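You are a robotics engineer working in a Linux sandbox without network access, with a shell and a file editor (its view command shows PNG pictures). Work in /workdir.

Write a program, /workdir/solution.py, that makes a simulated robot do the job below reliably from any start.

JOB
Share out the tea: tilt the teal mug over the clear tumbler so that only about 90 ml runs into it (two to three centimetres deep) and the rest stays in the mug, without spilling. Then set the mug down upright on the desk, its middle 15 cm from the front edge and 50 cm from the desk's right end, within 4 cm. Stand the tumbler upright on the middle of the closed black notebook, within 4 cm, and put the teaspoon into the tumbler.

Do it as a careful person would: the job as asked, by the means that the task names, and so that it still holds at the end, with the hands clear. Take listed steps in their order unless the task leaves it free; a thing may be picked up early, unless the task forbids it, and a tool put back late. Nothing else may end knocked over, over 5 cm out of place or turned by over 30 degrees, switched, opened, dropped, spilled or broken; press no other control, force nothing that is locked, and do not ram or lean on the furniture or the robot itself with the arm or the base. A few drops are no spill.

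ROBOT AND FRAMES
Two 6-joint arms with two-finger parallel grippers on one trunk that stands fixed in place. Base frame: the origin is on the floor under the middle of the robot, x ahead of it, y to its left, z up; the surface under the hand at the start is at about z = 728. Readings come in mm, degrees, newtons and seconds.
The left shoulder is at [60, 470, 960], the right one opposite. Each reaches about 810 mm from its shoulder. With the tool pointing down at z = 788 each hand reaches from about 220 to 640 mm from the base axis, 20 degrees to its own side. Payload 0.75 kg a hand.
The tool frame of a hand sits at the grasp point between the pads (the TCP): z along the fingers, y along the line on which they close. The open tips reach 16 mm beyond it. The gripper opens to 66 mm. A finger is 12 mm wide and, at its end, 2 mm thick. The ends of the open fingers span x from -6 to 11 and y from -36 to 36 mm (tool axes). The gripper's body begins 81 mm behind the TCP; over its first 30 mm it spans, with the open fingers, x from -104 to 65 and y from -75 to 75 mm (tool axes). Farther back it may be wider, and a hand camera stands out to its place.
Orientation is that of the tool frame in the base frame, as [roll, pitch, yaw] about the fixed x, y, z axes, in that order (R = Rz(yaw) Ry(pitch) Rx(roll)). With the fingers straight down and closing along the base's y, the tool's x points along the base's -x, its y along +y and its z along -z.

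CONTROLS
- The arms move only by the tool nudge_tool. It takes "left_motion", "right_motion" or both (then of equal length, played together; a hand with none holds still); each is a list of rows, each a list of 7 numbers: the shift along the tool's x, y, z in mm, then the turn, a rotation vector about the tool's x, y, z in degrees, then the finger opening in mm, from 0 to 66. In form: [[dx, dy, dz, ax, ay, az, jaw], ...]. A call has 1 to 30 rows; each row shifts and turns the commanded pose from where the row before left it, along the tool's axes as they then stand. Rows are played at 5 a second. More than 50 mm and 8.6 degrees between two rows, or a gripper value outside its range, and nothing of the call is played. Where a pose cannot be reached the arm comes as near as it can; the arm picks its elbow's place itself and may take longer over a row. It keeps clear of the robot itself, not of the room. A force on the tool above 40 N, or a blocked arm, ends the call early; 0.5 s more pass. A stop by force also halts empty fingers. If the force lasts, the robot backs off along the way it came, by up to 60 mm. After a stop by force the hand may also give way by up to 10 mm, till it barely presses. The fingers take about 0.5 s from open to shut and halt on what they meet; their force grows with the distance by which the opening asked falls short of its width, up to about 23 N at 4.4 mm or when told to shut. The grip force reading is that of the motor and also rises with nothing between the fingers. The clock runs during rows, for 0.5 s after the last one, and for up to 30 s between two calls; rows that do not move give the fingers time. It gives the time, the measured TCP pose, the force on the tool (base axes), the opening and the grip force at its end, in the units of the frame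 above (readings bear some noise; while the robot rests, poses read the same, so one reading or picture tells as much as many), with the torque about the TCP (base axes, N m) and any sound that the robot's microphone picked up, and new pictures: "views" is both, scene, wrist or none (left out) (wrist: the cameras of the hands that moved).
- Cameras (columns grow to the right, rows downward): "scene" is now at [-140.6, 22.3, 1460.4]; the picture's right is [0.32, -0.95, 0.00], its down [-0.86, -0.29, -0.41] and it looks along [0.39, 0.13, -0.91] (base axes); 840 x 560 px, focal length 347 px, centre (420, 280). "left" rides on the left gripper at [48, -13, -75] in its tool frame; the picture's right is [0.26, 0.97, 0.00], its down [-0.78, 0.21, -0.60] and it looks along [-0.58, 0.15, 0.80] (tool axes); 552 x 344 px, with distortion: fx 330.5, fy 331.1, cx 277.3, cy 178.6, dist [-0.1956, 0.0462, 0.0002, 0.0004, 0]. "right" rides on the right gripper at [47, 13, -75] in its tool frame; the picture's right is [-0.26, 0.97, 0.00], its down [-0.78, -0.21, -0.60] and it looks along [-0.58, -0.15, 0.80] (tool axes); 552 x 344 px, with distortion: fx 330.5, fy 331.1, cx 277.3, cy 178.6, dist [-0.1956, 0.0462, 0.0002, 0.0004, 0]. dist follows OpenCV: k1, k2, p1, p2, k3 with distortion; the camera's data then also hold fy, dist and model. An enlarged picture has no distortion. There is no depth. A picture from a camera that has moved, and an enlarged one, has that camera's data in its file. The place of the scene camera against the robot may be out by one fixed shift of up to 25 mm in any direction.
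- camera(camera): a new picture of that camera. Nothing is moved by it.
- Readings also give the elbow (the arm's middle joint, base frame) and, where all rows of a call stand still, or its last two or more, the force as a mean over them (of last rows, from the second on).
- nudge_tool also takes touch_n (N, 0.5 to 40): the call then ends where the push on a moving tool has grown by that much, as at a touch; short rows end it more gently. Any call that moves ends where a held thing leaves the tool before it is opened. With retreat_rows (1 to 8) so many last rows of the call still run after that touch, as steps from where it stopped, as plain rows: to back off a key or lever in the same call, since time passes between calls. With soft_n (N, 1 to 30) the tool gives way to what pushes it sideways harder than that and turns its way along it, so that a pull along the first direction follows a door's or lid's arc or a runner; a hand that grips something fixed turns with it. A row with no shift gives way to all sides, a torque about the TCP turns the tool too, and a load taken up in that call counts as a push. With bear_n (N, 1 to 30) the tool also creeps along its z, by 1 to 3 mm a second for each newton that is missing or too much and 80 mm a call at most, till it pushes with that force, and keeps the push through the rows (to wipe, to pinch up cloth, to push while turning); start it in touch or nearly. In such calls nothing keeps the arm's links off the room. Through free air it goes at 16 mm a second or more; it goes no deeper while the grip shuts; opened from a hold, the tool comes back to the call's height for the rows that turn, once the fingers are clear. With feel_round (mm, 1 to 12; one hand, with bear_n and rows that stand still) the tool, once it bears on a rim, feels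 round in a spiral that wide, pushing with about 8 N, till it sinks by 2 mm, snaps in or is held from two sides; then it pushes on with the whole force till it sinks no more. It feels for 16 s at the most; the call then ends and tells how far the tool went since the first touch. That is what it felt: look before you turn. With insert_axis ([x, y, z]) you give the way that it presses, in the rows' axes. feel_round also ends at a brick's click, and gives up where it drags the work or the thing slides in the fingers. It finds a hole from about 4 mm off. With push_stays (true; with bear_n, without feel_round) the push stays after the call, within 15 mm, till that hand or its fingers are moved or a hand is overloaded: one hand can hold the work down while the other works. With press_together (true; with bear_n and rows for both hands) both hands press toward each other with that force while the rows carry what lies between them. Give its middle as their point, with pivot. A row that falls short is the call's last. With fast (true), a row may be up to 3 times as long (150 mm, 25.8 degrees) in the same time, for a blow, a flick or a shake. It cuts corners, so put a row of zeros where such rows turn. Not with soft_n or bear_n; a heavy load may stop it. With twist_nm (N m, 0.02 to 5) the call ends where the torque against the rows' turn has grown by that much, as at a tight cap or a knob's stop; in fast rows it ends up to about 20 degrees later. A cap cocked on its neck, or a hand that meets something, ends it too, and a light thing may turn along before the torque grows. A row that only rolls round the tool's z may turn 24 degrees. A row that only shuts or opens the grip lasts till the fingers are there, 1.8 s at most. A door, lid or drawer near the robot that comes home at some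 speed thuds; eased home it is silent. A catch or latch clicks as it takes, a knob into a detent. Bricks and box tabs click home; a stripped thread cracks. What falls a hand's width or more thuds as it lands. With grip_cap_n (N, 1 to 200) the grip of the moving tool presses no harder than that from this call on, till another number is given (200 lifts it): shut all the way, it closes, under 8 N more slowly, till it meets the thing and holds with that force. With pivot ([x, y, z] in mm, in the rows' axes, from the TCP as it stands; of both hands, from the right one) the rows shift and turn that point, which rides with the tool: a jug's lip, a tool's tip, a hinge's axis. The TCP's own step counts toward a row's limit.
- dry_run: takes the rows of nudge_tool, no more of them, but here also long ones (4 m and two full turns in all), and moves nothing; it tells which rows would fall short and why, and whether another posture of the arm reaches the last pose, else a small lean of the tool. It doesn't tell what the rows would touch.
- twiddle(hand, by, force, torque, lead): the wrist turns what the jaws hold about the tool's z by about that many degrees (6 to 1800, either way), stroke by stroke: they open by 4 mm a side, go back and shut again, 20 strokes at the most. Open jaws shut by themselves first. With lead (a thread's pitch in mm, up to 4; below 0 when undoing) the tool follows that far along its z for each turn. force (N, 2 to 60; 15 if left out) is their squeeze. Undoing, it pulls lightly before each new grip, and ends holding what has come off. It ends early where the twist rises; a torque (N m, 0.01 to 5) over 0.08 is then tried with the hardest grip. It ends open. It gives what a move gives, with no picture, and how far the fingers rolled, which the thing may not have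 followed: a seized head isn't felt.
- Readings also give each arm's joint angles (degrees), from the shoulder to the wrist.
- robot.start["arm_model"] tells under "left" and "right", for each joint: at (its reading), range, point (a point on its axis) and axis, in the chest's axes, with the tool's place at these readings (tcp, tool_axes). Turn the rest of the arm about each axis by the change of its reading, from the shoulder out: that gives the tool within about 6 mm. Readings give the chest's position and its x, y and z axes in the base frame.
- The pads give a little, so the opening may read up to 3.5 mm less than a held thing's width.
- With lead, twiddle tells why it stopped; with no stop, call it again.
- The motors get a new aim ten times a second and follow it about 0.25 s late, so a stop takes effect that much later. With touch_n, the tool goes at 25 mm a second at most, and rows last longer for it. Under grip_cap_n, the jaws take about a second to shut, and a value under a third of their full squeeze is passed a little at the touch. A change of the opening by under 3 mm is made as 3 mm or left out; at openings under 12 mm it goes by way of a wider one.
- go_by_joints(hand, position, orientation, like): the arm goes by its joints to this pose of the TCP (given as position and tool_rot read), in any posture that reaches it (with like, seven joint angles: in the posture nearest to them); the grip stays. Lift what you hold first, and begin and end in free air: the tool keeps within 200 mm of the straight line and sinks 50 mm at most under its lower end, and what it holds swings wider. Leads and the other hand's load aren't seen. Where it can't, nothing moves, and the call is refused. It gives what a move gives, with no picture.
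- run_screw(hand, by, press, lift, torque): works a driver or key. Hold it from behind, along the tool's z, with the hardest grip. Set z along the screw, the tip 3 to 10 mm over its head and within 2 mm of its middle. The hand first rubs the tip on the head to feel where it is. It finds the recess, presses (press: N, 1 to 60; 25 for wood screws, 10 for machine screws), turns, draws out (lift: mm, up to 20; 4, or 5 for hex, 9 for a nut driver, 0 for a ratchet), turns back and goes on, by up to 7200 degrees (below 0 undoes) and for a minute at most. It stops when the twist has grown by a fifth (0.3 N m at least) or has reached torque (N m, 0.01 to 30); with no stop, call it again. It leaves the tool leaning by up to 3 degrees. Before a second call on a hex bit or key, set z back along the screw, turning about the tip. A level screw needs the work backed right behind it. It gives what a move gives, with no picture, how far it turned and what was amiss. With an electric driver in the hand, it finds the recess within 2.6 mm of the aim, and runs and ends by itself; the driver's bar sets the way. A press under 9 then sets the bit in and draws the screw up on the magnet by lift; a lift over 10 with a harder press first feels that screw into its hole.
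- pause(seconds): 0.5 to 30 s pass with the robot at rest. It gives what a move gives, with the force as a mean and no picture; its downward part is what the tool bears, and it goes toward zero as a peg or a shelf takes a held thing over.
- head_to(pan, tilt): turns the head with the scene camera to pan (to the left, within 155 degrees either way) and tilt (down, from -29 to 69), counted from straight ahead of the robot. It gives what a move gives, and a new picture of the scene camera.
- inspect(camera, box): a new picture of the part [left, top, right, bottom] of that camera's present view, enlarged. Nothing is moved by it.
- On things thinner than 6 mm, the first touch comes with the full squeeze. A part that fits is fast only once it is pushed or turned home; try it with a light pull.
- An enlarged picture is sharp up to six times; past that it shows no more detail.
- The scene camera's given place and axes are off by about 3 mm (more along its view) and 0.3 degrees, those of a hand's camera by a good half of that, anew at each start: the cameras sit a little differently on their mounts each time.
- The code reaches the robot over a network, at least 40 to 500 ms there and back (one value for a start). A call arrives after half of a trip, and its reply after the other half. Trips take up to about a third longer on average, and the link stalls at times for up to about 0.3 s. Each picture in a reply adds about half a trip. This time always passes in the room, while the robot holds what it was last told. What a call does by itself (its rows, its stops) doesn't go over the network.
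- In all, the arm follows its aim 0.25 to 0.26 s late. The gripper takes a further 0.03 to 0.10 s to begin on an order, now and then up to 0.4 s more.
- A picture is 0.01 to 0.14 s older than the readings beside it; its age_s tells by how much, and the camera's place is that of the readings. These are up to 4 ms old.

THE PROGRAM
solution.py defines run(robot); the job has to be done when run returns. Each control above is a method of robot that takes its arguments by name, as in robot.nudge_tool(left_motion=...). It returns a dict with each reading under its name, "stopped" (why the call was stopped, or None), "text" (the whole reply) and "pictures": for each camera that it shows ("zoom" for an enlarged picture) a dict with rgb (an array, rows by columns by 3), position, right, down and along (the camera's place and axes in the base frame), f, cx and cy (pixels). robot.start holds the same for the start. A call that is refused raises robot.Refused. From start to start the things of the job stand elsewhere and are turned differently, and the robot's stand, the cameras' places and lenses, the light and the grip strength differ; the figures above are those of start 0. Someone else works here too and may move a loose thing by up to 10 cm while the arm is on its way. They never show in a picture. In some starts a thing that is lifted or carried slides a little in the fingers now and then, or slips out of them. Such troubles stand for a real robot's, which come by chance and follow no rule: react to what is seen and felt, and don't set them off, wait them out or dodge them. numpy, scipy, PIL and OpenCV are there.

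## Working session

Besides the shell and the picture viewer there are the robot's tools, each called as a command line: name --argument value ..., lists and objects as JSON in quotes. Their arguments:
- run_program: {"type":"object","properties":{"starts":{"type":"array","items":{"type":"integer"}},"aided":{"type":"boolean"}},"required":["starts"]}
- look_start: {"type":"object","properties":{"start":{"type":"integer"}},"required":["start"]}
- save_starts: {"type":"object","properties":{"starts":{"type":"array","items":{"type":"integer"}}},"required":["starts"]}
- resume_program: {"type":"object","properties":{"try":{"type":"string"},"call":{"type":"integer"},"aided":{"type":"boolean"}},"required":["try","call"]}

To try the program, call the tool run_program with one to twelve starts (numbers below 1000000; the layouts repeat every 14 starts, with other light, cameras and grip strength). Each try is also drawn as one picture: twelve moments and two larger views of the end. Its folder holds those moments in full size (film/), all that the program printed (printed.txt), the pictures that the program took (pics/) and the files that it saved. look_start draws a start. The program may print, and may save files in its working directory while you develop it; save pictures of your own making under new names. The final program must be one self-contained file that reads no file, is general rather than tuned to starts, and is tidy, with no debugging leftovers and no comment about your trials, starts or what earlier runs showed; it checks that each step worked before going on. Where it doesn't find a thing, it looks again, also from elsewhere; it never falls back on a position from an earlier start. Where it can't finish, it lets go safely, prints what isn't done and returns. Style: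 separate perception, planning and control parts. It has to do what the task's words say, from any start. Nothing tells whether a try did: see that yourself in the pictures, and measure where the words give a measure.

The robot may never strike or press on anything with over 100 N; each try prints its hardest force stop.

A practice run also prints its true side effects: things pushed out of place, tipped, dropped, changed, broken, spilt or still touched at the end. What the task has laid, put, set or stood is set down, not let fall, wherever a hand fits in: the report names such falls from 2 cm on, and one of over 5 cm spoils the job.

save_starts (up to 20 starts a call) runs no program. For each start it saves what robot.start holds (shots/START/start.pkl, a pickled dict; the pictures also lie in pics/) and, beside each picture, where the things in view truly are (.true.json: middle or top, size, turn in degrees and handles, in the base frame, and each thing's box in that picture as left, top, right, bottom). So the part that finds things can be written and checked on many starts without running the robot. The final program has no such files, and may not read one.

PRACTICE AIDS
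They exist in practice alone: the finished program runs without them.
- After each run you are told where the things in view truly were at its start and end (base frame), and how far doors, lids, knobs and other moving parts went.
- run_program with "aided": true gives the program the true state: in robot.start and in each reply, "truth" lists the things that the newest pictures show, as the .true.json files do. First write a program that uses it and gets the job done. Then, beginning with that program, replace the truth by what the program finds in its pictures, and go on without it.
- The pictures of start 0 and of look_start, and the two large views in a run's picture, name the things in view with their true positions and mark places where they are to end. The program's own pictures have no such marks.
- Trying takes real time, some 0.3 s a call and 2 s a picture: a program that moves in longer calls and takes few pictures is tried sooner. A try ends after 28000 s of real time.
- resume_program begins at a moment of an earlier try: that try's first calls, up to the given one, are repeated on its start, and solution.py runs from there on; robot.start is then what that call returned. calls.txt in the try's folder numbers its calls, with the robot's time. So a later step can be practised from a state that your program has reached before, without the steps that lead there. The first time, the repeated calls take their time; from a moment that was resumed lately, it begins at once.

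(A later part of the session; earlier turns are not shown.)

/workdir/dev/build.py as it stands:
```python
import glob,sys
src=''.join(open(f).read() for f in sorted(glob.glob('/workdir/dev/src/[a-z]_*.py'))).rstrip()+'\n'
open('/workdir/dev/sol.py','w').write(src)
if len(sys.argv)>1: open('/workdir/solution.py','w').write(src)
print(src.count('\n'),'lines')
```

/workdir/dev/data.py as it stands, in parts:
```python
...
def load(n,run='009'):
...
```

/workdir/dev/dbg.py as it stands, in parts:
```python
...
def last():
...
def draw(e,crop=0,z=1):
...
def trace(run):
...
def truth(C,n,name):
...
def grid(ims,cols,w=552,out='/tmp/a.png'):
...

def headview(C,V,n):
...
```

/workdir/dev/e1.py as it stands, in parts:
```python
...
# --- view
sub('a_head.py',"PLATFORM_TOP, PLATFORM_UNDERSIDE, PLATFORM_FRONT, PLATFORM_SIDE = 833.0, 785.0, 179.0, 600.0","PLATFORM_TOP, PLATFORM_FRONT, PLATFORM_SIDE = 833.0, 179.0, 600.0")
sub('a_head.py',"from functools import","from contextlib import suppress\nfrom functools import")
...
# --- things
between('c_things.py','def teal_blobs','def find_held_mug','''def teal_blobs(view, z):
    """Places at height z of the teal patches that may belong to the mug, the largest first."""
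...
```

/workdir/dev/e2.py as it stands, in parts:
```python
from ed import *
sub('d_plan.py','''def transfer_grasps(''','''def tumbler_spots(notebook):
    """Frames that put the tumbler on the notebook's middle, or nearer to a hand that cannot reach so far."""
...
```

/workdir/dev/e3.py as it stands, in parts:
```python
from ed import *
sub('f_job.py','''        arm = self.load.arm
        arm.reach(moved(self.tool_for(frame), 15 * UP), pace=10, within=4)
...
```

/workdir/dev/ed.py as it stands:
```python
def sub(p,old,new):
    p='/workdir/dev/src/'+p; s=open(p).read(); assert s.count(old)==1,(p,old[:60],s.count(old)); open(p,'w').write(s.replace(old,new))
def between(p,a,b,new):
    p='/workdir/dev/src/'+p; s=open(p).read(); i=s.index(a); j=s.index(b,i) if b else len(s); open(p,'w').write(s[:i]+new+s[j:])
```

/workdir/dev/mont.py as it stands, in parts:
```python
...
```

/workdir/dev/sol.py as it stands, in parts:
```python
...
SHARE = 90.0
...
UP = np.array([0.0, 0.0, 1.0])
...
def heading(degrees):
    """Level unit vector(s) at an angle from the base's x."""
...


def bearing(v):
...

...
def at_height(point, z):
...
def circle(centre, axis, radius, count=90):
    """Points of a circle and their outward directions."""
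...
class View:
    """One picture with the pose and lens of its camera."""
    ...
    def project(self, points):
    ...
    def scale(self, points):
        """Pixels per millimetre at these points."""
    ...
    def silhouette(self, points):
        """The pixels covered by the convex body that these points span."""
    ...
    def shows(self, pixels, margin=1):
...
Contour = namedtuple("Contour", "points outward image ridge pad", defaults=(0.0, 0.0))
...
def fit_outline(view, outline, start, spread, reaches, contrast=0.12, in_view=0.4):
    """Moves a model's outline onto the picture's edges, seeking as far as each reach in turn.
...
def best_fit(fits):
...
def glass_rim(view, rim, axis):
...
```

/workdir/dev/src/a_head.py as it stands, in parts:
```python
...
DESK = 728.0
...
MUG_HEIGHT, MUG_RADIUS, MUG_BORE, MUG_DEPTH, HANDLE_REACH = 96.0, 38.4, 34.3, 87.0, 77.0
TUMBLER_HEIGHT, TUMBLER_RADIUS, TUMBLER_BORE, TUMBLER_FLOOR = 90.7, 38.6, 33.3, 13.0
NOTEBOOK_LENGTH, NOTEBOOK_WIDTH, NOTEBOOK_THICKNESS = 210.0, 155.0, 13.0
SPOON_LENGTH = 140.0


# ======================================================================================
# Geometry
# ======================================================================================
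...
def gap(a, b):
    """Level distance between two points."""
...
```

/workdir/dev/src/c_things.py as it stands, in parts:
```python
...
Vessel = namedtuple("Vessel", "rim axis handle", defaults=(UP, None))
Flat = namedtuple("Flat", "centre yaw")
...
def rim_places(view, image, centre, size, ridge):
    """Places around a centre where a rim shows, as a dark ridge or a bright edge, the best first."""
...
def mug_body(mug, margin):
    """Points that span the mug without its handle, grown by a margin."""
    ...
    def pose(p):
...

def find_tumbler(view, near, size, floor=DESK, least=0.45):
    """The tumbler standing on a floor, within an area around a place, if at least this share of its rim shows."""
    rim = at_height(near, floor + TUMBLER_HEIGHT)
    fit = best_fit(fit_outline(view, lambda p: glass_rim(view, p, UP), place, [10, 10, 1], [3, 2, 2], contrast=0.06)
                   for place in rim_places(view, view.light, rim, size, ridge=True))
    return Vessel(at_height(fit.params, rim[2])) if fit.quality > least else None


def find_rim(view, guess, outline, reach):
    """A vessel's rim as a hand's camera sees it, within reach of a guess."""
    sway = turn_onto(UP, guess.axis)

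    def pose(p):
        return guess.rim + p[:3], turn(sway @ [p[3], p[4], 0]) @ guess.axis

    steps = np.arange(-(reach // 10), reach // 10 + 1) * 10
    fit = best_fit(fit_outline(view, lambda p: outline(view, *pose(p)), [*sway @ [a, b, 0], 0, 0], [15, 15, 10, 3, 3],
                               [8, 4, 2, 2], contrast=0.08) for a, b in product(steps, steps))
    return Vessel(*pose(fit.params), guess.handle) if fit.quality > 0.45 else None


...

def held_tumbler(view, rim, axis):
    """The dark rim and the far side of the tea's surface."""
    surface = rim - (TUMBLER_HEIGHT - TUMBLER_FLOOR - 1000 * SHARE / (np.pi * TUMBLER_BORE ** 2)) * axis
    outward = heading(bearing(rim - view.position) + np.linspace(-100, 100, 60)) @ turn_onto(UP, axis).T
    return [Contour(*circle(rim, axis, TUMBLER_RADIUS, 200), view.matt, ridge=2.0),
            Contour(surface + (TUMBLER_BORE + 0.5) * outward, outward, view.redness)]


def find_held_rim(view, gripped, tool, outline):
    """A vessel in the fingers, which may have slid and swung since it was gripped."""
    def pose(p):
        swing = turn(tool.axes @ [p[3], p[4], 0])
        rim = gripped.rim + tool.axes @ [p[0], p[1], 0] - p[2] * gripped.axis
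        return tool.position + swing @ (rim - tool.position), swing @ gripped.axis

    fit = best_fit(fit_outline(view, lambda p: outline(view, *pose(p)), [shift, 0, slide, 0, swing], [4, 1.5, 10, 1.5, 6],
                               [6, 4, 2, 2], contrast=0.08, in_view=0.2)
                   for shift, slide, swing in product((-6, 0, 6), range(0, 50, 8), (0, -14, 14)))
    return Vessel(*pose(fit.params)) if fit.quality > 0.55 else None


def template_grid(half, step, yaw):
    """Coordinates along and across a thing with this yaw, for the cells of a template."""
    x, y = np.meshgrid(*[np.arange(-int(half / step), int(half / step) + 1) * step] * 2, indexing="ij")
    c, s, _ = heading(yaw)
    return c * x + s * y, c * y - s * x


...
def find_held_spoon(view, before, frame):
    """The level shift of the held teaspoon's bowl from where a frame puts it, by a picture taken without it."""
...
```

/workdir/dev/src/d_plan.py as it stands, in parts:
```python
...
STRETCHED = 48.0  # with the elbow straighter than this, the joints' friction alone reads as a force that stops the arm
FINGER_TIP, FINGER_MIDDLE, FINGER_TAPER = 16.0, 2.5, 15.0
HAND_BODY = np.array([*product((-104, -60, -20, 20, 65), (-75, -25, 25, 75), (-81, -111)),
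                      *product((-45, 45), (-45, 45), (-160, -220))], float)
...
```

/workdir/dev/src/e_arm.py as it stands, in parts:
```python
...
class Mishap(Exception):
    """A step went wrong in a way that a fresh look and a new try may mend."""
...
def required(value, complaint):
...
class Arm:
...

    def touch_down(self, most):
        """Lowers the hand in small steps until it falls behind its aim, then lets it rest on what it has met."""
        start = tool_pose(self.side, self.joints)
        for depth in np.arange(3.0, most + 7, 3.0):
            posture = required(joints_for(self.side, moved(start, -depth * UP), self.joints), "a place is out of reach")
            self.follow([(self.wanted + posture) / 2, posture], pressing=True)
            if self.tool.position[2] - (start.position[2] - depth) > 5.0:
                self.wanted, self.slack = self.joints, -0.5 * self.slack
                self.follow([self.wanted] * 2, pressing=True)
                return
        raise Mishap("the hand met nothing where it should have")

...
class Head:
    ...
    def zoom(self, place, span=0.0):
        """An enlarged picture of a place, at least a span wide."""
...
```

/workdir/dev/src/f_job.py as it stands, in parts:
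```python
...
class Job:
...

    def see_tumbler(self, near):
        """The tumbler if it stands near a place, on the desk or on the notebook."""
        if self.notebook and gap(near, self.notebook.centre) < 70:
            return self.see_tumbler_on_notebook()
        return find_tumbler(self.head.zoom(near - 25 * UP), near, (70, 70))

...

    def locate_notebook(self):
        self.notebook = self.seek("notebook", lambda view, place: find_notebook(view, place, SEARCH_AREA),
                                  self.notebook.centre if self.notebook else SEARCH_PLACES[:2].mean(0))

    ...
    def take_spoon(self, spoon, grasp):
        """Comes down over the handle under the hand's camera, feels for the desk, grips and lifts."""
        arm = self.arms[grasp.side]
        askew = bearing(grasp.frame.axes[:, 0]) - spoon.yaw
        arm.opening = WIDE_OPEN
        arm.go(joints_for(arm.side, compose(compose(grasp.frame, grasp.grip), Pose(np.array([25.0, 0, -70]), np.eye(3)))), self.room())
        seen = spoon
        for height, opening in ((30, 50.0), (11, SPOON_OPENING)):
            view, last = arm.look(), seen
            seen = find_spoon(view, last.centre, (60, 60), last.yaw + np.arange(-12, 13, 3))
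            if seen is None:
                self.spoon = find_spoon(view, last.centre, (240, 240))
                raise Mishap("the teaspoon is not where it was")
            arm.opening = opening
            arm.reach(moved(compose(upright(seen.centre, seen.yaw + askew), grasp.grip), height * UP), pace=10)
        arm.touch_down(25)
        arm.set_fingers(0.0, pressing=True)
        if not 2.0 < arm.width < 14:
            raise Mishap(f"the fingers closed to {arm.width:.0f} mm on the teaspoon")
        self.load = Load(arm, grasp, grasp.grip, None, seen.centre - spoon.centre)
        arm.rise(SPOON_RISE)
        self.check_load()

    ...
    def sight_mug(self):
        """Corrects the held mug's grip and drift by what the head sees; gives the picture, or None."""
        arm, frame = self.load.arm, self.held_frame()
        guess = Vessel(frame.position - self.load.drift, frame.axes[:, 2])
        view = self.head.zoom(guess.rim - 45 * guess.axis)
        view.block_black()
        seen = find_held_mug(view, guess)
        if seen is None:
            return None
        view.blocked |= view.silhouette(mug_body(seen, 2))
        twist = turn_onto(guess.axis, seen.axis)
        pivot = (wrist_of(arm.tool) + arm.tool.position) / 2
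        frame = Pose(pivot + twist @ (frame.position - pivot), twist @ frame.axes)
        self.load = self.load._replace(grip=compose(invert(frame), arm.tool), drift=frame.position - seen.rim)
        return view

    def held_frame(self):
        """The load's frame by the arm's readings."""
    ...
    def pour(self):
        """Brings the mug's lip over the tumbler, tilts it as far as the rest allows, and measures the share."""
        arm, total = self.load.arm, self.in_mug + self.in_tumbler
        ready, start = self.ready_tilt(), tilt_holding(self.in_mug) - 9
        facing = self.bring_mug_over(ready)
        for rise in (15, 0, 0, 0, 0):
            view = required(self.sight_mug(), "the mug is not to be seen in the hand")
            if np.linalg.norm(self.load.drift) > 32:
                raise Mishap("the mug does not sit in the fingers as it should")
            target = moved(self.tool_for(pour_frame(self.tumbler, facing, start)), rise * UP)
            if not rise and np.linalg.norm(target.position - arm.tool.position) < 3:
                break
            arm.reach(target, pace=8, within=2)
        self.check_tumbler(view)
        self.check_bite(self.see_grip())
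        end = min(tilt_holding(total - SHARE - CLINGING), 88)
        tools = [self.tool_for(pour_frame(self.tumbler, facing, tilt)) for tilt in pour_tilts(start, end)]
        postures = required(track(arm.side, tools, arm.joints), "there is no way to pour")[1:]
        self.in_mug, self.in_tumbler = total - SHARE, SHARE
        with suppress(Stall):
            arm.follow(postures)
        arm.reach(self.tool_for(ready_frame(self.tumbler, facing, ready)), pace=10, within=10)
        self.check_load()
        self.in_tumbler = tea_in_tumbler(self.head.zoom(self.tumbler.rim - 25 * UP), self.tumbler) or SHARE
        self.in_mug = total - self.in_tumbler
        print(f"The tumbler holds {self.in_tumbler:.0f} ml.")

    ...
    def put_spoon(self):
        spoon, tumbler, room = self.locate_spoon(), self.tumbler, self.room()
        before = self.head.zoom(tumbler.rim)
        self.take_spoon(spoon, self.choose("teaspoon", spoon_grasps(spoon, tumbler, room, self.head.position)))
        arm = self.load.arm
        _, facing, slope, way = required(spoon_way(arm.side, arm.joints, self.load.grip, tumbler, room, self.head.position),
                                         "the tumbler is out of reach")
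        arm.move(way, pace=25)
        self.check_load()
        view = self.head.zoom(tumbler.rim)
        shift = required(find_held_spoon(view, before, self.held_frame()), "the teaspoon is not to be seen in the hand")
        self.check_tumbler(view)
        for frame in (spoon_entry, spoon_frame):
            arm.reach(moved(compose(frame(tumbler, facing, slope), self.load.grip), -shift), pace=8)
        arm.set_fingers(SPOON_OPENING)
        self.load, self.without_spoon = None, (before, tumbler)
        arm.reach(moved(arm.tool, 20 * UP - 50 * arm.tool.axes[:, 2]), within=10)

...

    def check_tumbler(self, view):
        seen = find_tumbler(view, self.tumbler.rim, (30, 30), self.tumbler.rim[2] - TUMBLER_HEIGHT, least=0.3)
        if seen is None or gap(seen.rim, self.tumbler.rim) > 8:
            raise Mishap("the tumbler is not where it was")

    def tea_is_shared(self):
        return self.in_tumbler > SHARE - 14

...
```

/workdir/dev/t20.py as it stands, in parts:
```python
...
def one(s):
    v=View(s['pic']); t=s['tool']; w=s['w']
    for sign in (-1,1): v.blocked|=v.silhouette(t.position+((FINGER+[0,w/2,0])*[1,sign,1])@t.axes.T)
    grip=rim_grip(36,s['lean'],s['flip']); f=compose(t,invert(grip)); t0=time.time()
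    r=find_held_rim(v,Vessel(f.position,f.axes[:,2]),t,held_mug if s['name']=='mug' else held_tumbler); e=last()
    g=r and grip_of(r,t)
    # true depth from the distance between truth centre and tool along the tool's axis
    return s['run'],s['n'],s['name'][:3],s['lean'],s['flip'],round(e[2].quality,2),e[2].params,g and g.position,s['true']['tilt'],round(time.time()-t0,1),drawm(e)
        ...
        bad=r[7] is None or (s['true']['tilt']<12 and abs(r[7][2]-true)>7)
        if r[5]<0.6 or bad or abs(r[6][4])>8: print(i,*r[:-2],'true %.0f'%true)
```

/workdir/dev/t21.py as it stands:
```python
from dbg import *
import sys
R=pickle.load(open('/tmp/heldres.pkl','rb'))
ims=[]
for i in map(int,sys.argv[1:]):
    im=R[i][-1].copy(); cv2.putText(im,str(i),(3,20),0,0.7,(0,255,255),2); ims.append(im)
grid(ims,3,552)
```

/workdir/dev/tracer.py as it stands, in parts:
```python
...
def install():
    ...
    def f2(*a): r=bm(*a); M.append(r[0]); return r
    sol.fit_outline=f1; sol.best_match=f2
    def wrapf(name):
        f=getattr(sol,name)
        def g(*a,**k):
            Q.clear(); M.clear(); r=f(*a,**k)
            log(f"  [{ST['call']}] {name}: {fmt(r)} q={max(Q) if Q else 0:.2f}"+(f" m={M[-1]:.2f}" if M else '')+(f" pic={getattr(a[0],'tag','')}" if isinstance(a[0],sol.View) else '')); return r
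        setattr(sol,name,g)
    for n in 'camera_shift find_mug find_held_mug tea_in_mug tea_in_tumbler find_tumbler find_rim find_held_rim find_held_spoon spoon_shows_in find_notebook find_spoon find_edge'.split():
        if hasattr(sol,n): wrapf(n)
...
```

```bash
cd /workdir/dev; python - <<'E'
import re,glob,numpy as np
for f in sorted(glob.glob('../runs/01[68]*/log.txt')+glob.glob('../runs/020*/log.txt')):
    seq=[];out=[]
    for l in open(f):
        m=re.search(r' n=(\d+) at \[([^\]]*)\] err \[([^\]]*)\]',l)
        if m and m[1]=='2': seq.append(float(m[3].split()[2]))
        else:
            if len(seq)>3: out.append(' '.join('%.1f'%s for s in seq[:-1]))
            seq=[]
    print(f.split('/')[2][3:],' | '.join(out))
E
```

```text
_start2 0.4 0.2 0.4 0.6 3.4 6.4 | 1.1 1.4 1.7 2.0 2.2 4.5 6.8 | 0.0 0.9 -0.8 -0.2 2.7 5.6
_start3 1.2 1.6 1.9 1.6 2.0 2.9 5.8 | 1.0 0.3 0.7 -0.2 1.0 3.4 6.2 | 0.0 0.8 1.3 1.8 1.7 2.0 2.1 4.8 7.6 | 1.5 2.7 0.4 0.9 0.8 2.2 2.9 2.8 5.3 | 1.0 -0.2 -0.3 -0.5 2.2 4.9 7.8 | 0.2 -0.0 -0.4 0.8 2.7 5.4
_start4 0.2 0.3 -0.1 1.0 3.2 5.8 | 0.6 2.0 1.0 1.3 2.0 2.1 4.5 7.1 | 0.3 1.0 0.5 0.8 0.9 0.8 3.0 6.0 | 0.4 0.3 0.7 0.8 2.7 5.5
_start9 
_start12 0.2 0.1 0.1 0.1 2.0 4.6 7.8 | 0.5 1.3 1.8 2.1 1.5 1.5 1.9 1.4 1.5 4.1 6.6 | 0.2 -0.0 -0.2 -0.4 2.1 4.3 6.4
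_start4 1.0 0.1 0.5 0.2 0.9 3.4 5.8
_start8 0.3 0.6 0.9 0.7 -0.9 1.0 3.8 6.5 | 0.7 0.3 1.6 3.4 6.3 | 1.1 -0.3 0.4 0.6 -1.1 -1.1 -0.5 1.9 3.3 6.3 | 0.8 0.5 0.5 1.4 4.3 7.3
_start9 0.6 -0.5 0.5 0.5 0.2 2.8 5.8 | -0.5 1.1 4.3 3.8 4.9 4.8 7.7
_start10 1.1 1.9 1.5 1.0 1.9 1.9 4.8 7.7 | 1.5 0.7 -0.0 -1.1 -1.2 -0.9 -1.4 -0.8 -1.2 -0.7 1.8 4.4 5.4 | 0.2 0.5 1.4 2.0 4.9 7.8
_start11 0.9 1.5 0.5 0.8 3.6 6.3 | 2.2 1.9 1.9 1.3 1.4 1.7 1.6 2.4 5.1
_start12 -0.2 -0.1 -0.7 -0.2 -0.8 1.7 4.3 7.2 | 2.8 4.4 6.1 | 0.1 0.3 0.5 3.3 6.2
_start13 0.0 -0.4 -0.2 -0.1 0.1 2.9 5.8 | -1.2 0.9 0.8 1.2 1.0 3.2 5.7 | 0.6 0.7 -0.2 1.7 4.7 7.7
_start4 1.6 0.2 1.6 0.5 3.3 5.9 | 0.3 -0.2 1.6 4.6 7.6 | 0.0 -2.4 0.6 3.3 6.0 | 0.2 0.7 0.8 1.3 4.1 | 0.4 1.1 1.3 2.1 5.0
_start6 0.7 0.5 1.6 1.6 1.7 3.6 6.7 | 0.7 1.3 1.3 1.0 1.7 4.5 7.4 | 1.1 1.5 1.9 1.7 1.3 1.3 3.5 6.0 | 1.0 1.2 1.1 0.8 3.3 6.2
```

```bash
cd /workdir/dev; cat > mknb.py <<'E'
"head zooms with the tumbler on the notebook: /tmp/nb.pkl"
from dbg import *
import os
S=[]
for run in sorted(os.listdir('../runs')):
    if run[:3]<'014' or not os.path.exists(f'../runs/{run}/trace.pkl'): continue
    C,V=trace(run); got=Counter()
    for n,(k,r) in C.items():
        if k!='inspect' or n not in V: continue
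        t=truth(C,n,'tumbler'); nb=truth(C,n,'notebook'); sp=truth(C,n,'teaspoon')
        if not t or not nb: continue
        v=headview(C,V,n); c=np.array(t['centre'],float); nc=at_height(nb['centre'],741)
        if v.focal[0]<1500 or not v.shows(v.project(nc+65*UP),120): continue
        on=abs(c[2]-787)<2 and t['tilt']<3
        if not on and c[2]>780: continue
        key=(on,sp['centre'][2]>780)
        got[key]+=1
        if got[key]<=3: S.append(dict(run=run,n=n,pic=list(r['pictures'].values())[0],shift=V[n]-np.array(list(r['pictures'].values())[0]['position']),on=on,spoon=key[1],true=c,nb=nc))
pickle.dump(S,open('/tmp/nb.pkl','wb')); print(len(S),sum(s['on'] for s in S))
E
python mknb.py; python - <<'E'
from dbg import *
S=pickle.load(open('/tmp/nb.pkl','rb')); ims=[]; seen=set()
for s in S:
    k=s['run'][4:]
    if not s['on'] or k in seen: continue
    seen.add(k); v=View(s['pic'],s['shift']); u=v.project(s['true']); r=int(75*v.scale(s['true']))
    im=cv2.getRectSubPix(np.clip(v.rgb[:,:,::-1]*1.5,0,255).astype(np.uint8),(2*r,2*r),(float(u[0]),float(u[1]))); im=cv2.resize(im,(400,400)); cv2.putText(im,k,(3,20),0,0.6,(0,255,255),1); ims.append(im)
grid(ims,4,400)
E
```

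```text
95 74
```

View /tmp/a.png

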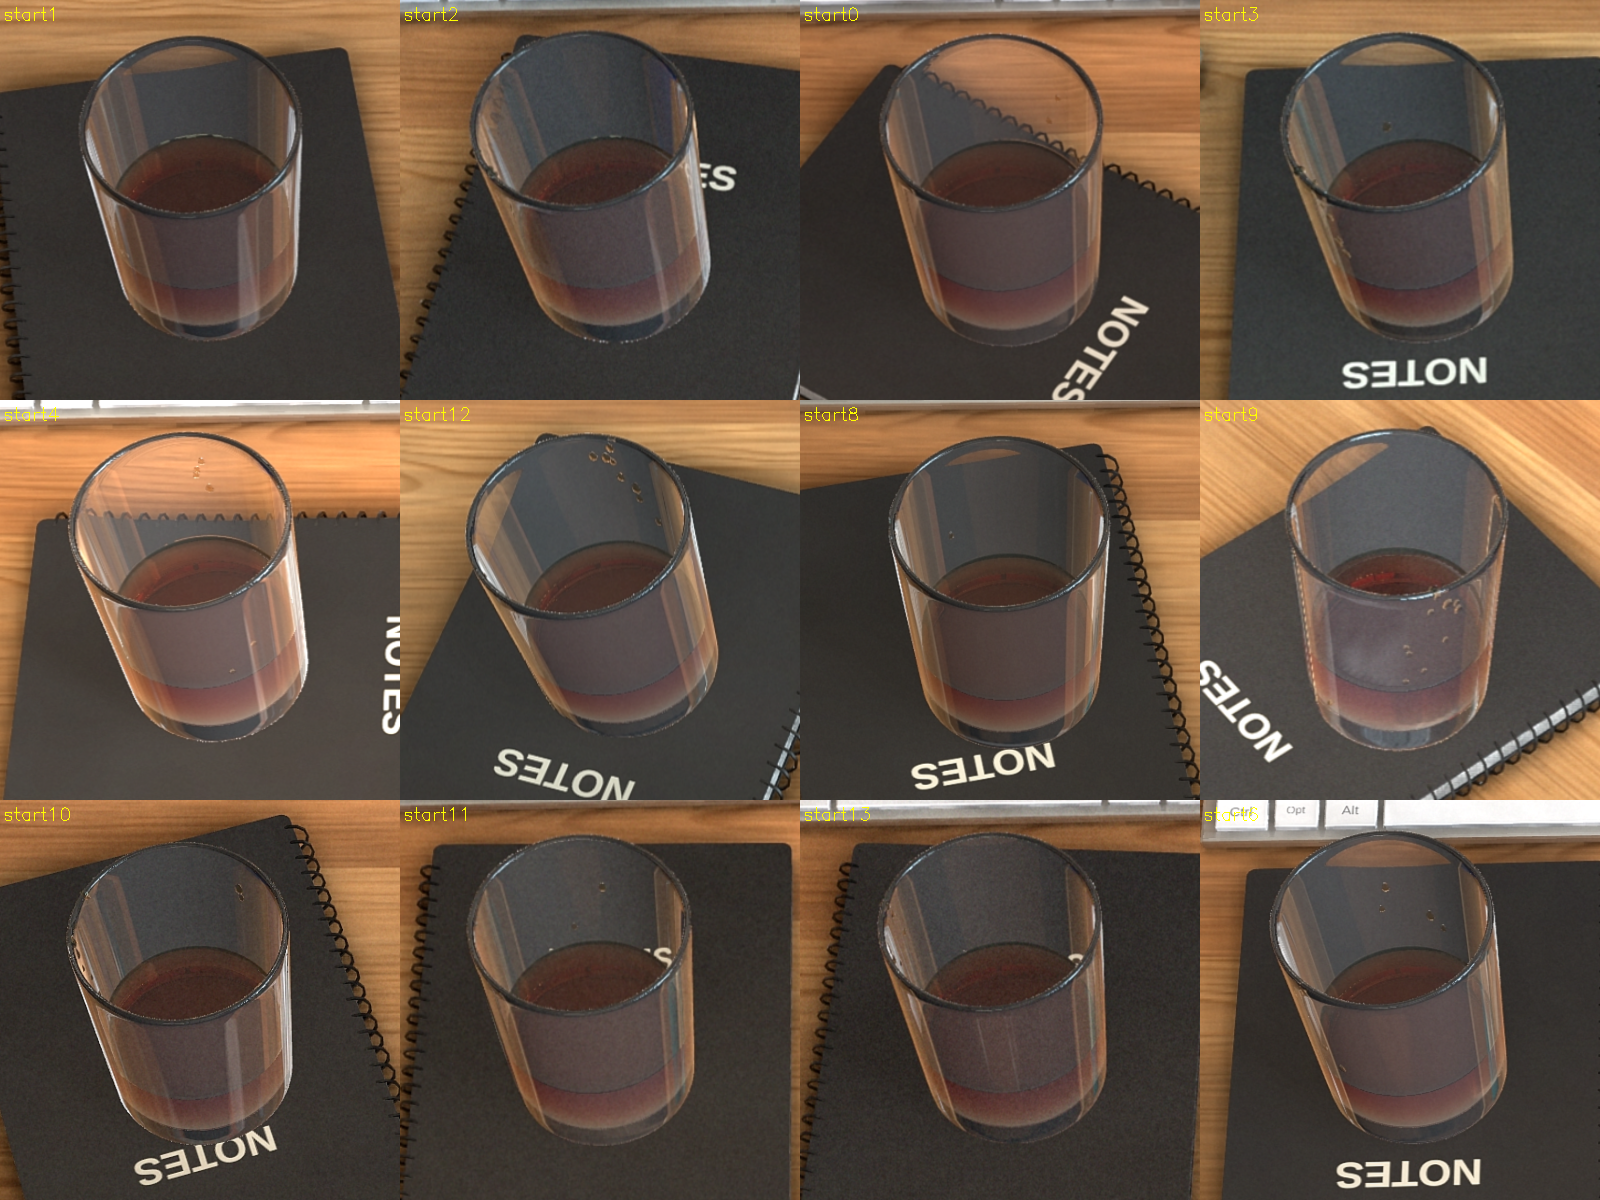

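```bash
cd /workdir/dev; cat > t23.py <<'E'
from dbg import *
S=pickle.load(open('/tmp/nb.pkl','rb'))
def out(view,rim,r0,r1,drop):
    toward=bearing(view.position-rim); cs=glass_rim(view,rim,UP)
    for sign in (-1,1):
        o=heading(toward+sign*86)
        cs.append(Contour(np.linspace(rim+r0*o-20*UP,rim+r1*o-75*UP,25),o,view.red))
    o=heading(toward+np.linspace(-45,45,30))
    cs.append(Contour(rim-drop*UP+34*o,o-UP,view.red))
    return cs
P=[];seen=set();ims=[]
for s in S:
    k=s['run']
    if not s['on'] or s['spoon'] or k in seen: continue
    seen.add(k); v=View(s['pic'],s['shift']); rim=at_height(s['true'],831.7)
    f=sol.fit_outline(v,lambda p:out(v,at_height(p,831.7),*p[2:]),[*rim[:2],39,38,79],[5,5,3,3,8],[4,3,2,2],contrast=0.06)
    P.append(f.params-[*rim[:2],0,0,0]); print(k,P[-1],round(f.quality,2)); ims.append(draw(last(),crop=400))
grid(ims[-4:],4,400)
E
python t23.py
```

```text
014_start1 [-0.4 -0.  38.9 36.  78.2] 0.8
014_start2 [ 0.9 -0.8 39.1 36.  78.8] 0.74
015_start0 [-0.6 -0.5 38.9 36.1 78.9] 0.76
015_start1 [ 0.4  0.1 38.9 36.1 78.5] 0.79
015_start2 [ 0.2 -1.  39.  36.  78.3] 0.72
016_start2 [ 0.4 -1.  39.  36.  78.7] 0.7
016_start3 [-0.2 -3.7 38.7 35.8 78.1] 0.79
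016_start4 [ 0.8 -0.1 38.9 36.1 78.9] 0.85
018_start12 [ 0.7 -2.  38.9 36.  78.2] 0.79
018_start8 [-1.6 -2.  38.8 35.9 79. ] 0.77
018_start9 [-1.   0.6 38.3 35.7 77.7] 0.73
020_start10 [-2.3  3.1 38.7 35.8 78.8] 0.72
020_start11 [-1.5  2.2 38.5 35.6 77.5] 0.65
020_start12 [ 0.6 -2.3 38.9 36.  78.2] 0.85
020_start13 [ 0.  -1.7 39.  36.  78.5] 0.73
020_start4 [ 0.4  0.1 39.  36.1 79.1] 0.86
020_start6 [-0.1 -0.6 38.9 35.9 78.1] 0.72
```

```bash
cd /workdir/dev; python - <<'E'
from ed import *
between('c_things.py','def find_tumbler(','def find_rim(','''def find_tumbler(view, near, size, least=0.45):
    """The tumbler on the desk, within an area around a place, if at least this share of its rim shows."""
    rim = at_height(near, DESK + TUMBLER_HEIGHT)
    fit = best_fit(fit_outline(view, lambda p: glass_rim(view, p, UP), place, [10, 10, 1], [3, 2, 2], contrast=0.06)
                   for place in rim_places(view, view.light, rim, size, ridge=True))
    return Vessel(at_height(fit.params, rim[2])) if fit.quality > least else None


def find_tumbler_on(view, notebook):
    """The tumbler on the black cover, where its rim is faint but its sides and the foot of its tea shine."""
    top = notebook.centre[2] + TUMBLER_HEIGHT

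    def outline(p):
        rim = at_height(p, top)
        toward = bearing(view.position - rim)
        sides = [Contour(np.linspace(rim + TUMBLER_RADIUS * outward - 25 * UP, rim + TUMBLER_FOOT * outward - 75 * UP, 25), outward, view.red)
                 for outward in heading(toward + np.array([-86, 86]))]
        front = heading(toward + np.linspace(-45, 45, 30))
        foot = Contour(rim - (TUMBLER_HEIGHT - TUMBLER_FLOOR) * UP + (TUMBLER_BORE + 1) * front, front - UP, view.red)
        return [*glass_rim(view, rim, UP), *sides, foot]

    steps = np.arange(-84, 85, 14)
    fit = best_fit(fit_outline(view, outline, notebook.centre[:2] + offset, [15, 15], [9, 4, 2, 2], contrast=0.06) for offset in product(steps, steps))
    return Vessel(at_height(fit.params, top)) if fit.quality > 0.45 else None


''')
sub('a_head.py','TUMBLER_HEIGHT, TUMBLER_RADIUS, TUMBLER_BORE, TUMBLER_FLOOR = 90.7, 38.6, 33.3, 13.0','TUMBLER_HEIGHT, TUMBLER_RADIUS, TUMBLER_FOOT, TUMBLER_BORE, TUMBLER_FLOOR = 90.7, 38.6, 36.0, 33.3, 13.0')
E
python build.py; cat > t24.py <<'E'
from dbg import *
from multiprocessing import Pool
S=pickle.load(open('/tmp/nb.pkl','rb'))
def one(s):
    v=View(s['pic'],s['shift']); t0=time.time(); r=find_tumbler_on(v,Flat(s['nb'],0)); q=last()[2].quality
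    return s['run'],s['n'],s['on'],s['spoon'],round(q,2),r and round(gap(r.rim,s['true']),1),round(time.time()-t0,1)
if __name__=='__main__':
    R=Pool(2).map(one,S)
    print('on',np.percentile([100*r[4] for r in R if r[2]],[0,5,25,50]),'err',max(r[5] or 0 for r in R if r[2]),'off',np.sort([100*r[4] for r in R if not r[2]])[-5:],R[0][-1])
    for r in R:
        if r[2] and (r[4]<0.6 or r[5]>5): print(*r)
E
python t24.py
```

```text
1634 lines
on [57. 65. 71. 74.] err 3.9 off [27. 29. 29. 29. 29.] 2.5
018_start8 156 True True 0.58 2.7 2.8
018_start8 158 True True 0.57 2.7 2.7
```

```bash
cd /workdir/dev; python - <<'E'
from ed import *
between('f_job.py','    def see_tumbler(','    def locate_notebook','''    def see_tumbler(self, near, least=0.45):
        """The tumbler if it stands near a place, on the desk or on the notebook."""
        if self.notebook and gap(near, self.notebook.centre) < 70:
            return self.see_tumbler_on_notebook()
        return find_tumbler(self.head.zoom(near - 25 * UP), near, (70, 70), least)

    def see_tumbler_on_notebook(self):
        return self.notebook and find_tumbler_on(self.head.zoom(self.notebook.centre + 50 * UP), self.notebook)

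''')
between('f_job.py','    def check_tumbler(','    def tea_is_shared','''    def check_tumbler(self):
        """Makes sure that the tumbler, partly hidden by what hangs over it, is still in its place."""
        seen = self.see_tumbler(self.tumbler.rim, least=0.3)
        if seen is None or gap(seen.rim, self.tumbler.rim) > 8:
            raise Mishap("the tumbler is not where it was")

''')
sub('f_job.py','''            view = required(self.sight_mug(), "the mug is not to be seen in the hand")
            if np.linalg.norm(self.load.drift) > 32:
                raise Mishap("the mug does not sit in the fingers as it should")
''','''            if not self.sight_mug() or np.linalg.norm(self.load.drift) > 32:
                raise Mishap("the mug is not to be seen where the hand should have it")
''')
sub('f_job.py','''        self.check_tumbler(view)
        self.check_bite''','''        self.check_tumbler()
        self.check_bite''')
sub('f_job.py','''        view = self.head.zoom(tumbler.rim)
        shift = required(find_held_spoon(view, before, self.held_frame()), "the teaspoon is not to be seen in the hand")
        self.check_tumbler(view)
''','''        self.check_tumbler()
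        shift = required(find_held_spoon(self.head.zoom(tumbler.rim), before, self.held_frame()), "the teaspoon is not to be seen in the hand")
''')
sub('f_job.py','by what the head sees; gives the picture, or None."""','by what the head sees; tells whether it saw the mug."""')
sub('f_job.py','''        if seen is None:
            return None
        view.blocked |= view.silhouette(mug_body(seen, 2))
''','''        if seen is None:
            return False
''')
sub('f_job.py','''drift=frame.position - seen.rim)
        return view''','''drift=frame.position - seen.rim)
        return True''')
sub('f_job.py','arm.touch_down(25)','arm.touch_down(25, lag=3.2)')
sub('e_arm.py','def touch_down(self, most):','def touch_down(self, most, lag=5.0):')
sub('e_arm.py','(start.position[2] - depth) > 5.0:','(start.position[2] - depth) > lag:')
between('c_things.py','''    fit = best_fit(fit_outline(view, lambda p: outline(view, *pose(p)), [shift''','def template_grid','''    bite = (gripped.rim - tool.position) @ gripped.axis + FINGER_TIP
    fits = [fit_outline(view, lambda p: outline(view, *pose(p)), [shift, 0, slide, 0, swing], [4, 1.5, 10, 1.5, 6],
                        [6, 4, 2, 2], contrast=0.08, in_view=0.2)
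            for shift, slide, swing in product((-6, 0, 6), np.arange(0, bite, 8), (0, -14, 14))]
    fit = best_fit(fit._replace(quality=fit.quality * (fit.params[2] < bite + 3)) for fit in fits)
    return Vessel(*pose(fit.params)) if fit.quality > 0.55 else None


''')
sub('d_plan.py','FINGER_TIP, FINGER_MIDDLE, FINGER_TAPER = 16.0, 2.5, 15.0\n','')
sub('a_head.py','''SPOON_LENGTH = 140.0
''','''SPOON_LENGTH = 140.0

# A finger: its tip beyond the tool's origin, its middle along the tool's x, the slant of its edges
FINGER_TIP, FINGER_MIDDLE, FINGER_TAPER = 16.0, 2.5, 15.0
''')
E
python build.py; sed -i "s/find_tumbler find_rim/find_tumbler find_tumbler_on find_rim/" tracer.py; python mkheld.py; sed -i "s/rim_grip(36,s/rim_grip(36 if s['run']<'019' else 44,s/" t20.py; python t20.py
```

```text
1632 lines
221 Counter({('mug', 0, 1, 'right'): 94, ('mug', 10, 1, 'right'): 52, ('tumbler', 0, -1, 'left'): 16, ('mug', -15, 1, 'right'): 13, ('mug', -10, 1, 'right'): 11, ('mug', 15, 1, 'right'): 10, ('tumbler', 26, 1, 'right'): 8, ('tumbler', 0, 1, 'right'): 4, ('tumbler', 26, 1, 'left'): 3, ('tumbler', 15, 1, 'right'): 2, ('tumbler', 26, -1, 'left'): 2, ('tumbler', 18, 1, 'left'): 2, ('tumbler', 10, 1, 'left'): 2, ('tumbler', 18, -1, 'left'): 2})
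quality pct [72. 79. 86. 90.] [38. 56. 64. 71.]
6 014_start1 72 tum 0 1 0.84 [ 0.1  1.8  3.  -2.2  0.4] [ 34.6  -2.6 -17. ] 5 true -8
11 014_start2 45 mug 0 1 0.86 [-0.6 -0.9  9.3 -1.1  2.8] [ 37.3  -1.9 -10.7] 10 true -18
24 015_start1 74 tum 0 1 0.69 [-2.8 -0.8 -1.2 -2.2 -3.9] [ 37.2   0.3 -21.2] 4 true -14
25 015_start1 78 tum 0 1 0.76 [-1.   2.7 -3.3 -3.   1.3] [ 33.7  -1.5 -23.3] 2 true -14
41 016_start3 185 tum 26 -1 0.77 [ 0.7 -0.4 -7.5 -4.3 -8.8] [ 35.8  -4.8 -25. ] 2 true -18
84 018_start8 108 tum 26 1 0.7 [ 6.   0.6 10.9  2.3 11.7] [35.8 -0.9 -8.9] 3 true -20
91 018_start9 78 tum 26 1 0.85 [ 4.4  0.1  3.7 -0.4  1.7] [ 36.3  -0.  -15.4] 9 true -7
162 020_start10 81 tum 18 1 0.54 [-6.9  1.  -0.2  0.6 -9.6] None 11 true -30
163 020_start10 83 tum 18 1 0.62 [ 0.7  1.4 12.6  0.3 11. ] [ 35.    5.9 -15.6] 12 true -29
182 020_start12 82 tum 0 -1 0.58 [ -7.3  -2.4 -12.   -1.6 -13.2] [ 34.  -5. -40.] 4 true -33
189 020_start13 81 tum 10 1 0.56 [ 2.9  0.3  8.3 -0.2  2.5] [ 36.1   0.2 -20.9] 1 true -29
190 020_start13 83 tum 10 1 0.38 [-6.5  1.4  3.7  1.4 12.7] None 1 true -29
195 020_start13 49 mug 10 1 0.91 [ 3.8 -0.5  7.1  0.1  9.2] [ 36.9  -0.7 -22.3] 3 true -19
196 020_start13 51 mug 10 1 0.95 [ 4.  -0.3  6.7 -0.1  9.1] [ 36.7  -0.8 -22.7] 1 true -22
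197 020_start4 79 tum 26 1 0.58 [ 6.  -0.1 68.2 -1.2 -0.1] [ 33.2   7.7 -26. ] 8 true -28
198 020_start4 80 tum 26 1 0.58 [ 0.2  2.9 -1.6  1.  -8.3] [ 33.5   7.6 -26.9] 9 true -29
199 020_start4 81 tum 26 1 0.56 [ 0.5  2.9 -2.3  0.7 -6.9] [ 33.5   7.3 -27.7] 9 true -30
203 020_start4 44 mug 10 1 0.87 [  3.1  -0.7   2.2   8.5 -10.2] [ 37.1   1.5 -27.1] 34 true -10
204 020_start4 47 mug 10 1 0.88 [  2.7  -0.9   0.8   8.1 -10.5] [ 37.3   1.8 -28.3] 11 true -28
207 020_start4 112 tum 26 1 0.77 [10.4 -0.8  9.   0.4 10.5] [ 37.2  -1.8 -20.8] 17 true -15
208 020_start6 133 tum 18 -1 0.61 [ -6.9  -0.7  -9.7  -1.4 -13.9] [ 35.5 -13.4 -35.6] 7 true -31
```

```bash
cd /workdir/dev; python t21.py 162 163 182 183 189 190 206 207 208
```

```text
(no output)
```

View /tmp/a.png

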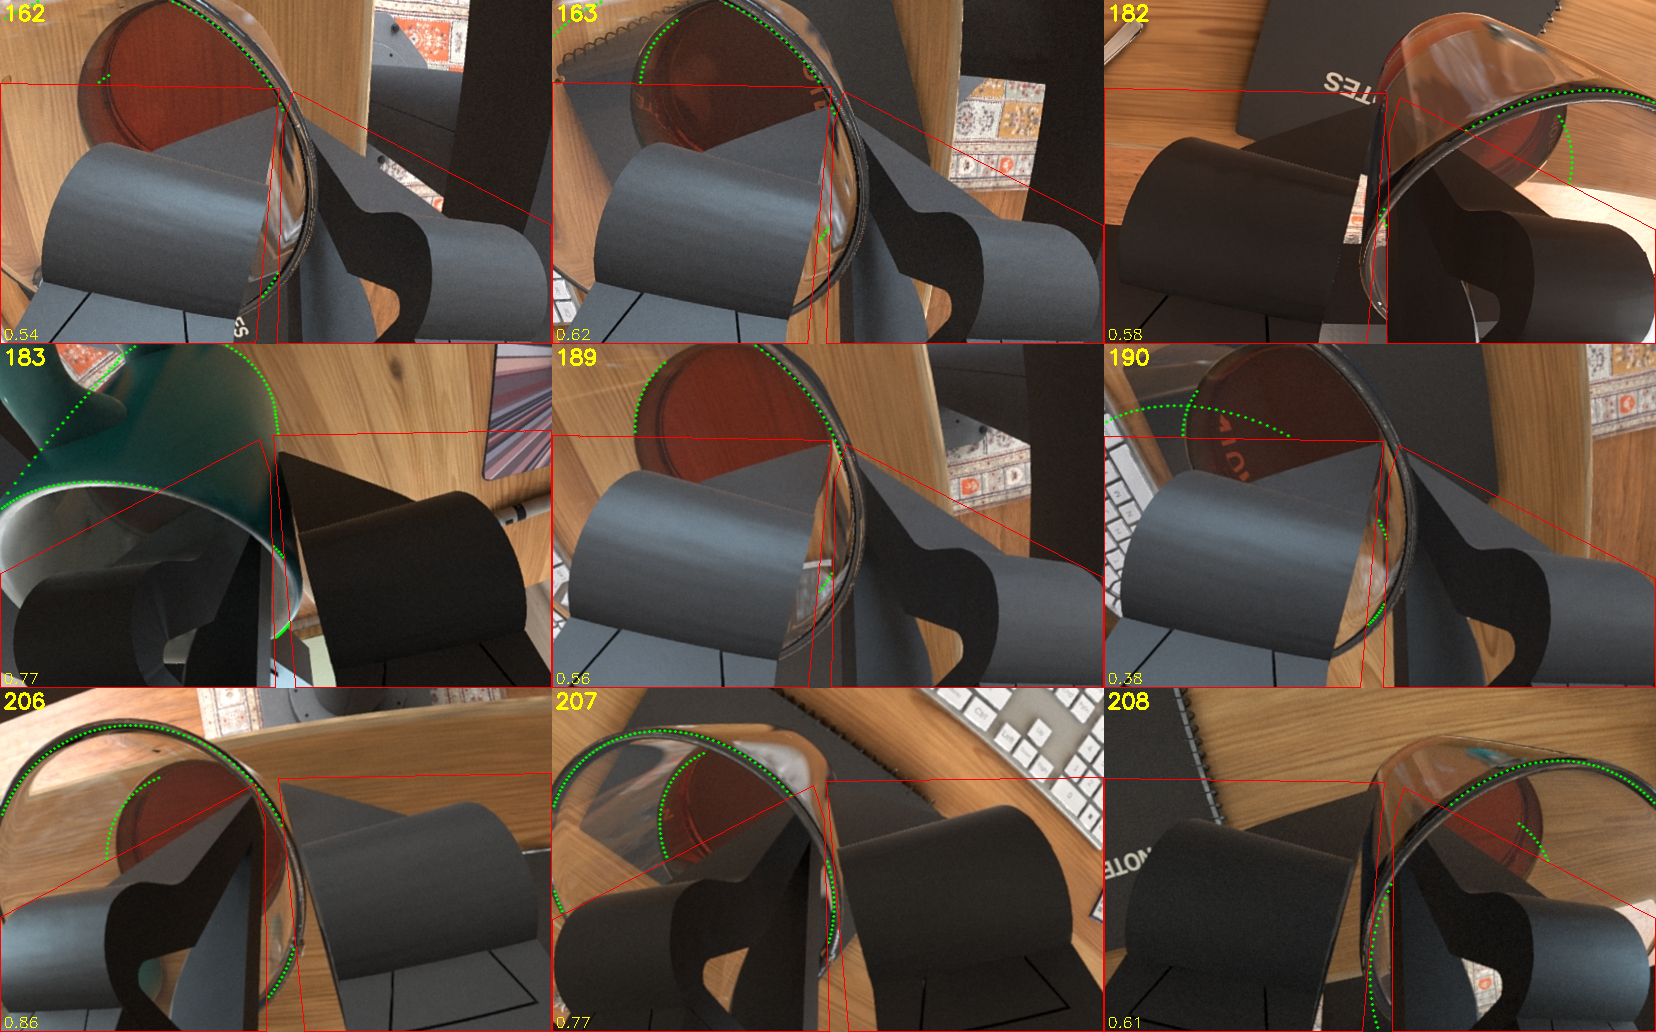

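```bash
cd /workdir/dev; python - <<'E'
from ed import *
between('c_things.py','def held_tumbler(','def find_held_rim','''def held_tumbler(view, rim, axis):
    """The dark rim and the disc of the tea."""
    surface = rim - (TUMBLER_HEIGHT - TUMBLER_FLOOR - 1000 * SHARE / (np.pi * TUMBLER_BORE ** 2)) * axis
    return [Contour(*circle(rim, axis, TUMBLER_RADIUS, 160), view.matt, ridge=2.0),
            Contour(*circle(surface, axis, TUMBLER_BORE + 1, 160), view.redness)]


''')
sub('c_things.py','[4, 1.5, 10, 1.5, 6]','[4, 1.5, 10, 2.5, 6]')
sub('c_things.py','''for fit in fits)
    return Vessel(*pose(fit.params)) if fit.quality > 0.55''','''for fit in fits)
    return Vessel(*pose(fit.params)) if fit.quality > 0.4''')
E
python build.py; sed -i "s/if r\[5\]<0.6 or bad or abs(r\[6\]\[4\])>8/if bad or (r[2]=='tum' and (r[5]<0.45 or i>160))/" t20.py; python t20.py; python t21.py 162 163 182 181 189 190 206 207 208
```

```text
1631 lines
quality pct [72. 79. 86. 91.] [41. 43. 48. 57.]
5 014_start1 67 tum 0 1 0.54 [ 1.1  3.1  4.2 -9.5  2.6] [ 33.4  -3.5 -15.8] 3 true -7
6 014_start1 72 tum 0 1 0.58 [ 1.8  3.3  5.  -6.8  6.1] [ 33.1  -4.  -15. ] 5 true -8
7 014_start2 77 tum 0 -1 0.54 [ 1.4 -1.5  6.7  2.5 -3.9] [ 34.9   3.9 -13.3] 7 true -4
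11 014_start2 45 mug 0 1 0.86 [-0.6 -0.9  9.3 -1.1  2.8] [ 37.3  -1.9 -10.7] 10 true -18
24 015_start1 74 tum 0 1 0.43 [ 1.1  2.1  1.9 -8.6  6.9] [ 34.4  -3.3 -18.1] 4 true -14
25 015_start1 78 tum 0 1 0.56 [ 8.1  6.6 -5.6 -2.1 -7.3] [ 29.8 -10.7 -25.6] 2 true -14
26 015_start2 78 tum 0 -1 0.47 [ 0.3 -1.2 -0.3  2.3 -4.2] [ 35.2   2.9 -20.3] 8 true -13
56 016_start4 107 tum 0 -1 0.43 [-0.3  1.3  2.5  1.9  0.9] [ 37.7   2.2 -17.5] 1 true -20
66 018_start12 112 tum 0 -1 0.47 [ 3.1 -2.1  6.3  8.5  8.8] [ 34.3   5.2 -13.7] 3 true -21
91 018_start9 78 tum 26 1 0.68 [ 4.5 -0.3  4.6  0.3  0.4] [ 36.7  -0.  -14.6] 9 true -7
162 020_start10 81 tum 18 1 0.62 [ 1.1  1.  -2.1  1.8  7.5] [ 35.3   5.7 -30.5] 11 true -30
163 020_start10 83 tum 18 1 0.64 [ 0.3  1.9 -1.9  0.6  7. ] [ 34.5   6.3 -30.1] 12 true -29
170 020_start11 98 tum 0 -1 0.46 [ 3.   1.   6.6 -1.3  1.5] [ 37.4   5.5 -21.4] 3 true -18
171 020_start11 100 tum 0 -1 0.64 [ 2.8 -1.9  6.1  4.8  2.4] [ 34.5   5.3 -21.9] 4 true -22
172 020_start11 30 mug 10 1 0.82 [ -9.4   1.4 -11.6   3.8 -18.2] [ 34.8  13.1 -38.6] 1 true -30
181 020_start12 80 tum 0 -1 0.47 [ 3.8 -6.  -4.9  3.6  3.2] [ 30.4   6.2 -32.9] 0 true -31
182 020_start12 82 tum 0 -1 0.57 [ 1.8 -4.8  2.1 10.   5.6] [ 31.6   4.1 -25.9] 4 true -33
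189 020_start13 81 tum 10 1 0.72 [ 2.2  0.4  7.8 -0.2  1. ] [ 36.    0.9 -21.3] 1 true -29
190 020_start13 83 tum 10 1 0.58 [ 1.9  1.2 -1.3 -2.5 -1.1] [ 35.2   1.  -30.3] 1 true -29
197 020_start4 79 tum 26 1 0.64 [3.4 4.2 0.3 0.7 5.2] [ 32.2   4.6 -26.4] 8 true -28
198 020_start4 80 tum 26 1 0.74 [4.  4.1 0.4 1.1 5.5] [ 32.3   4.1 -26.6] 9 true -29
199 020_start4 81 tum 26 1 0.75 [ 4.3  3.6 -0.9  1.2  5.6] [ 32.8   3.9 -28. ] 9 true -30
206 020_start4 108 tum 26 1 0.75 [7.7 2.1 6.3 5.7 3.6] [ 34.2   2.  -22.2] 5 true -24
207 020_start4 112 tum 26 1 0.54 [10.8  2.1 11.7 -8.9 17.4] [ 34.2  -3.8 -18.3] 17 true -15
208 020_start6 133 tum 18 -1 0.41 [ -6.4   0.1  -8.7  -2.7 -13.7] [ 36.2 -13.3 -34.7] 7 true -31
209 020_start6 135 tum 18 -1 0.58 [ 5.3 -6.1  2.5  9.6 10.9] [ 30.3  -0.3 -27.2] 22 true -31
```

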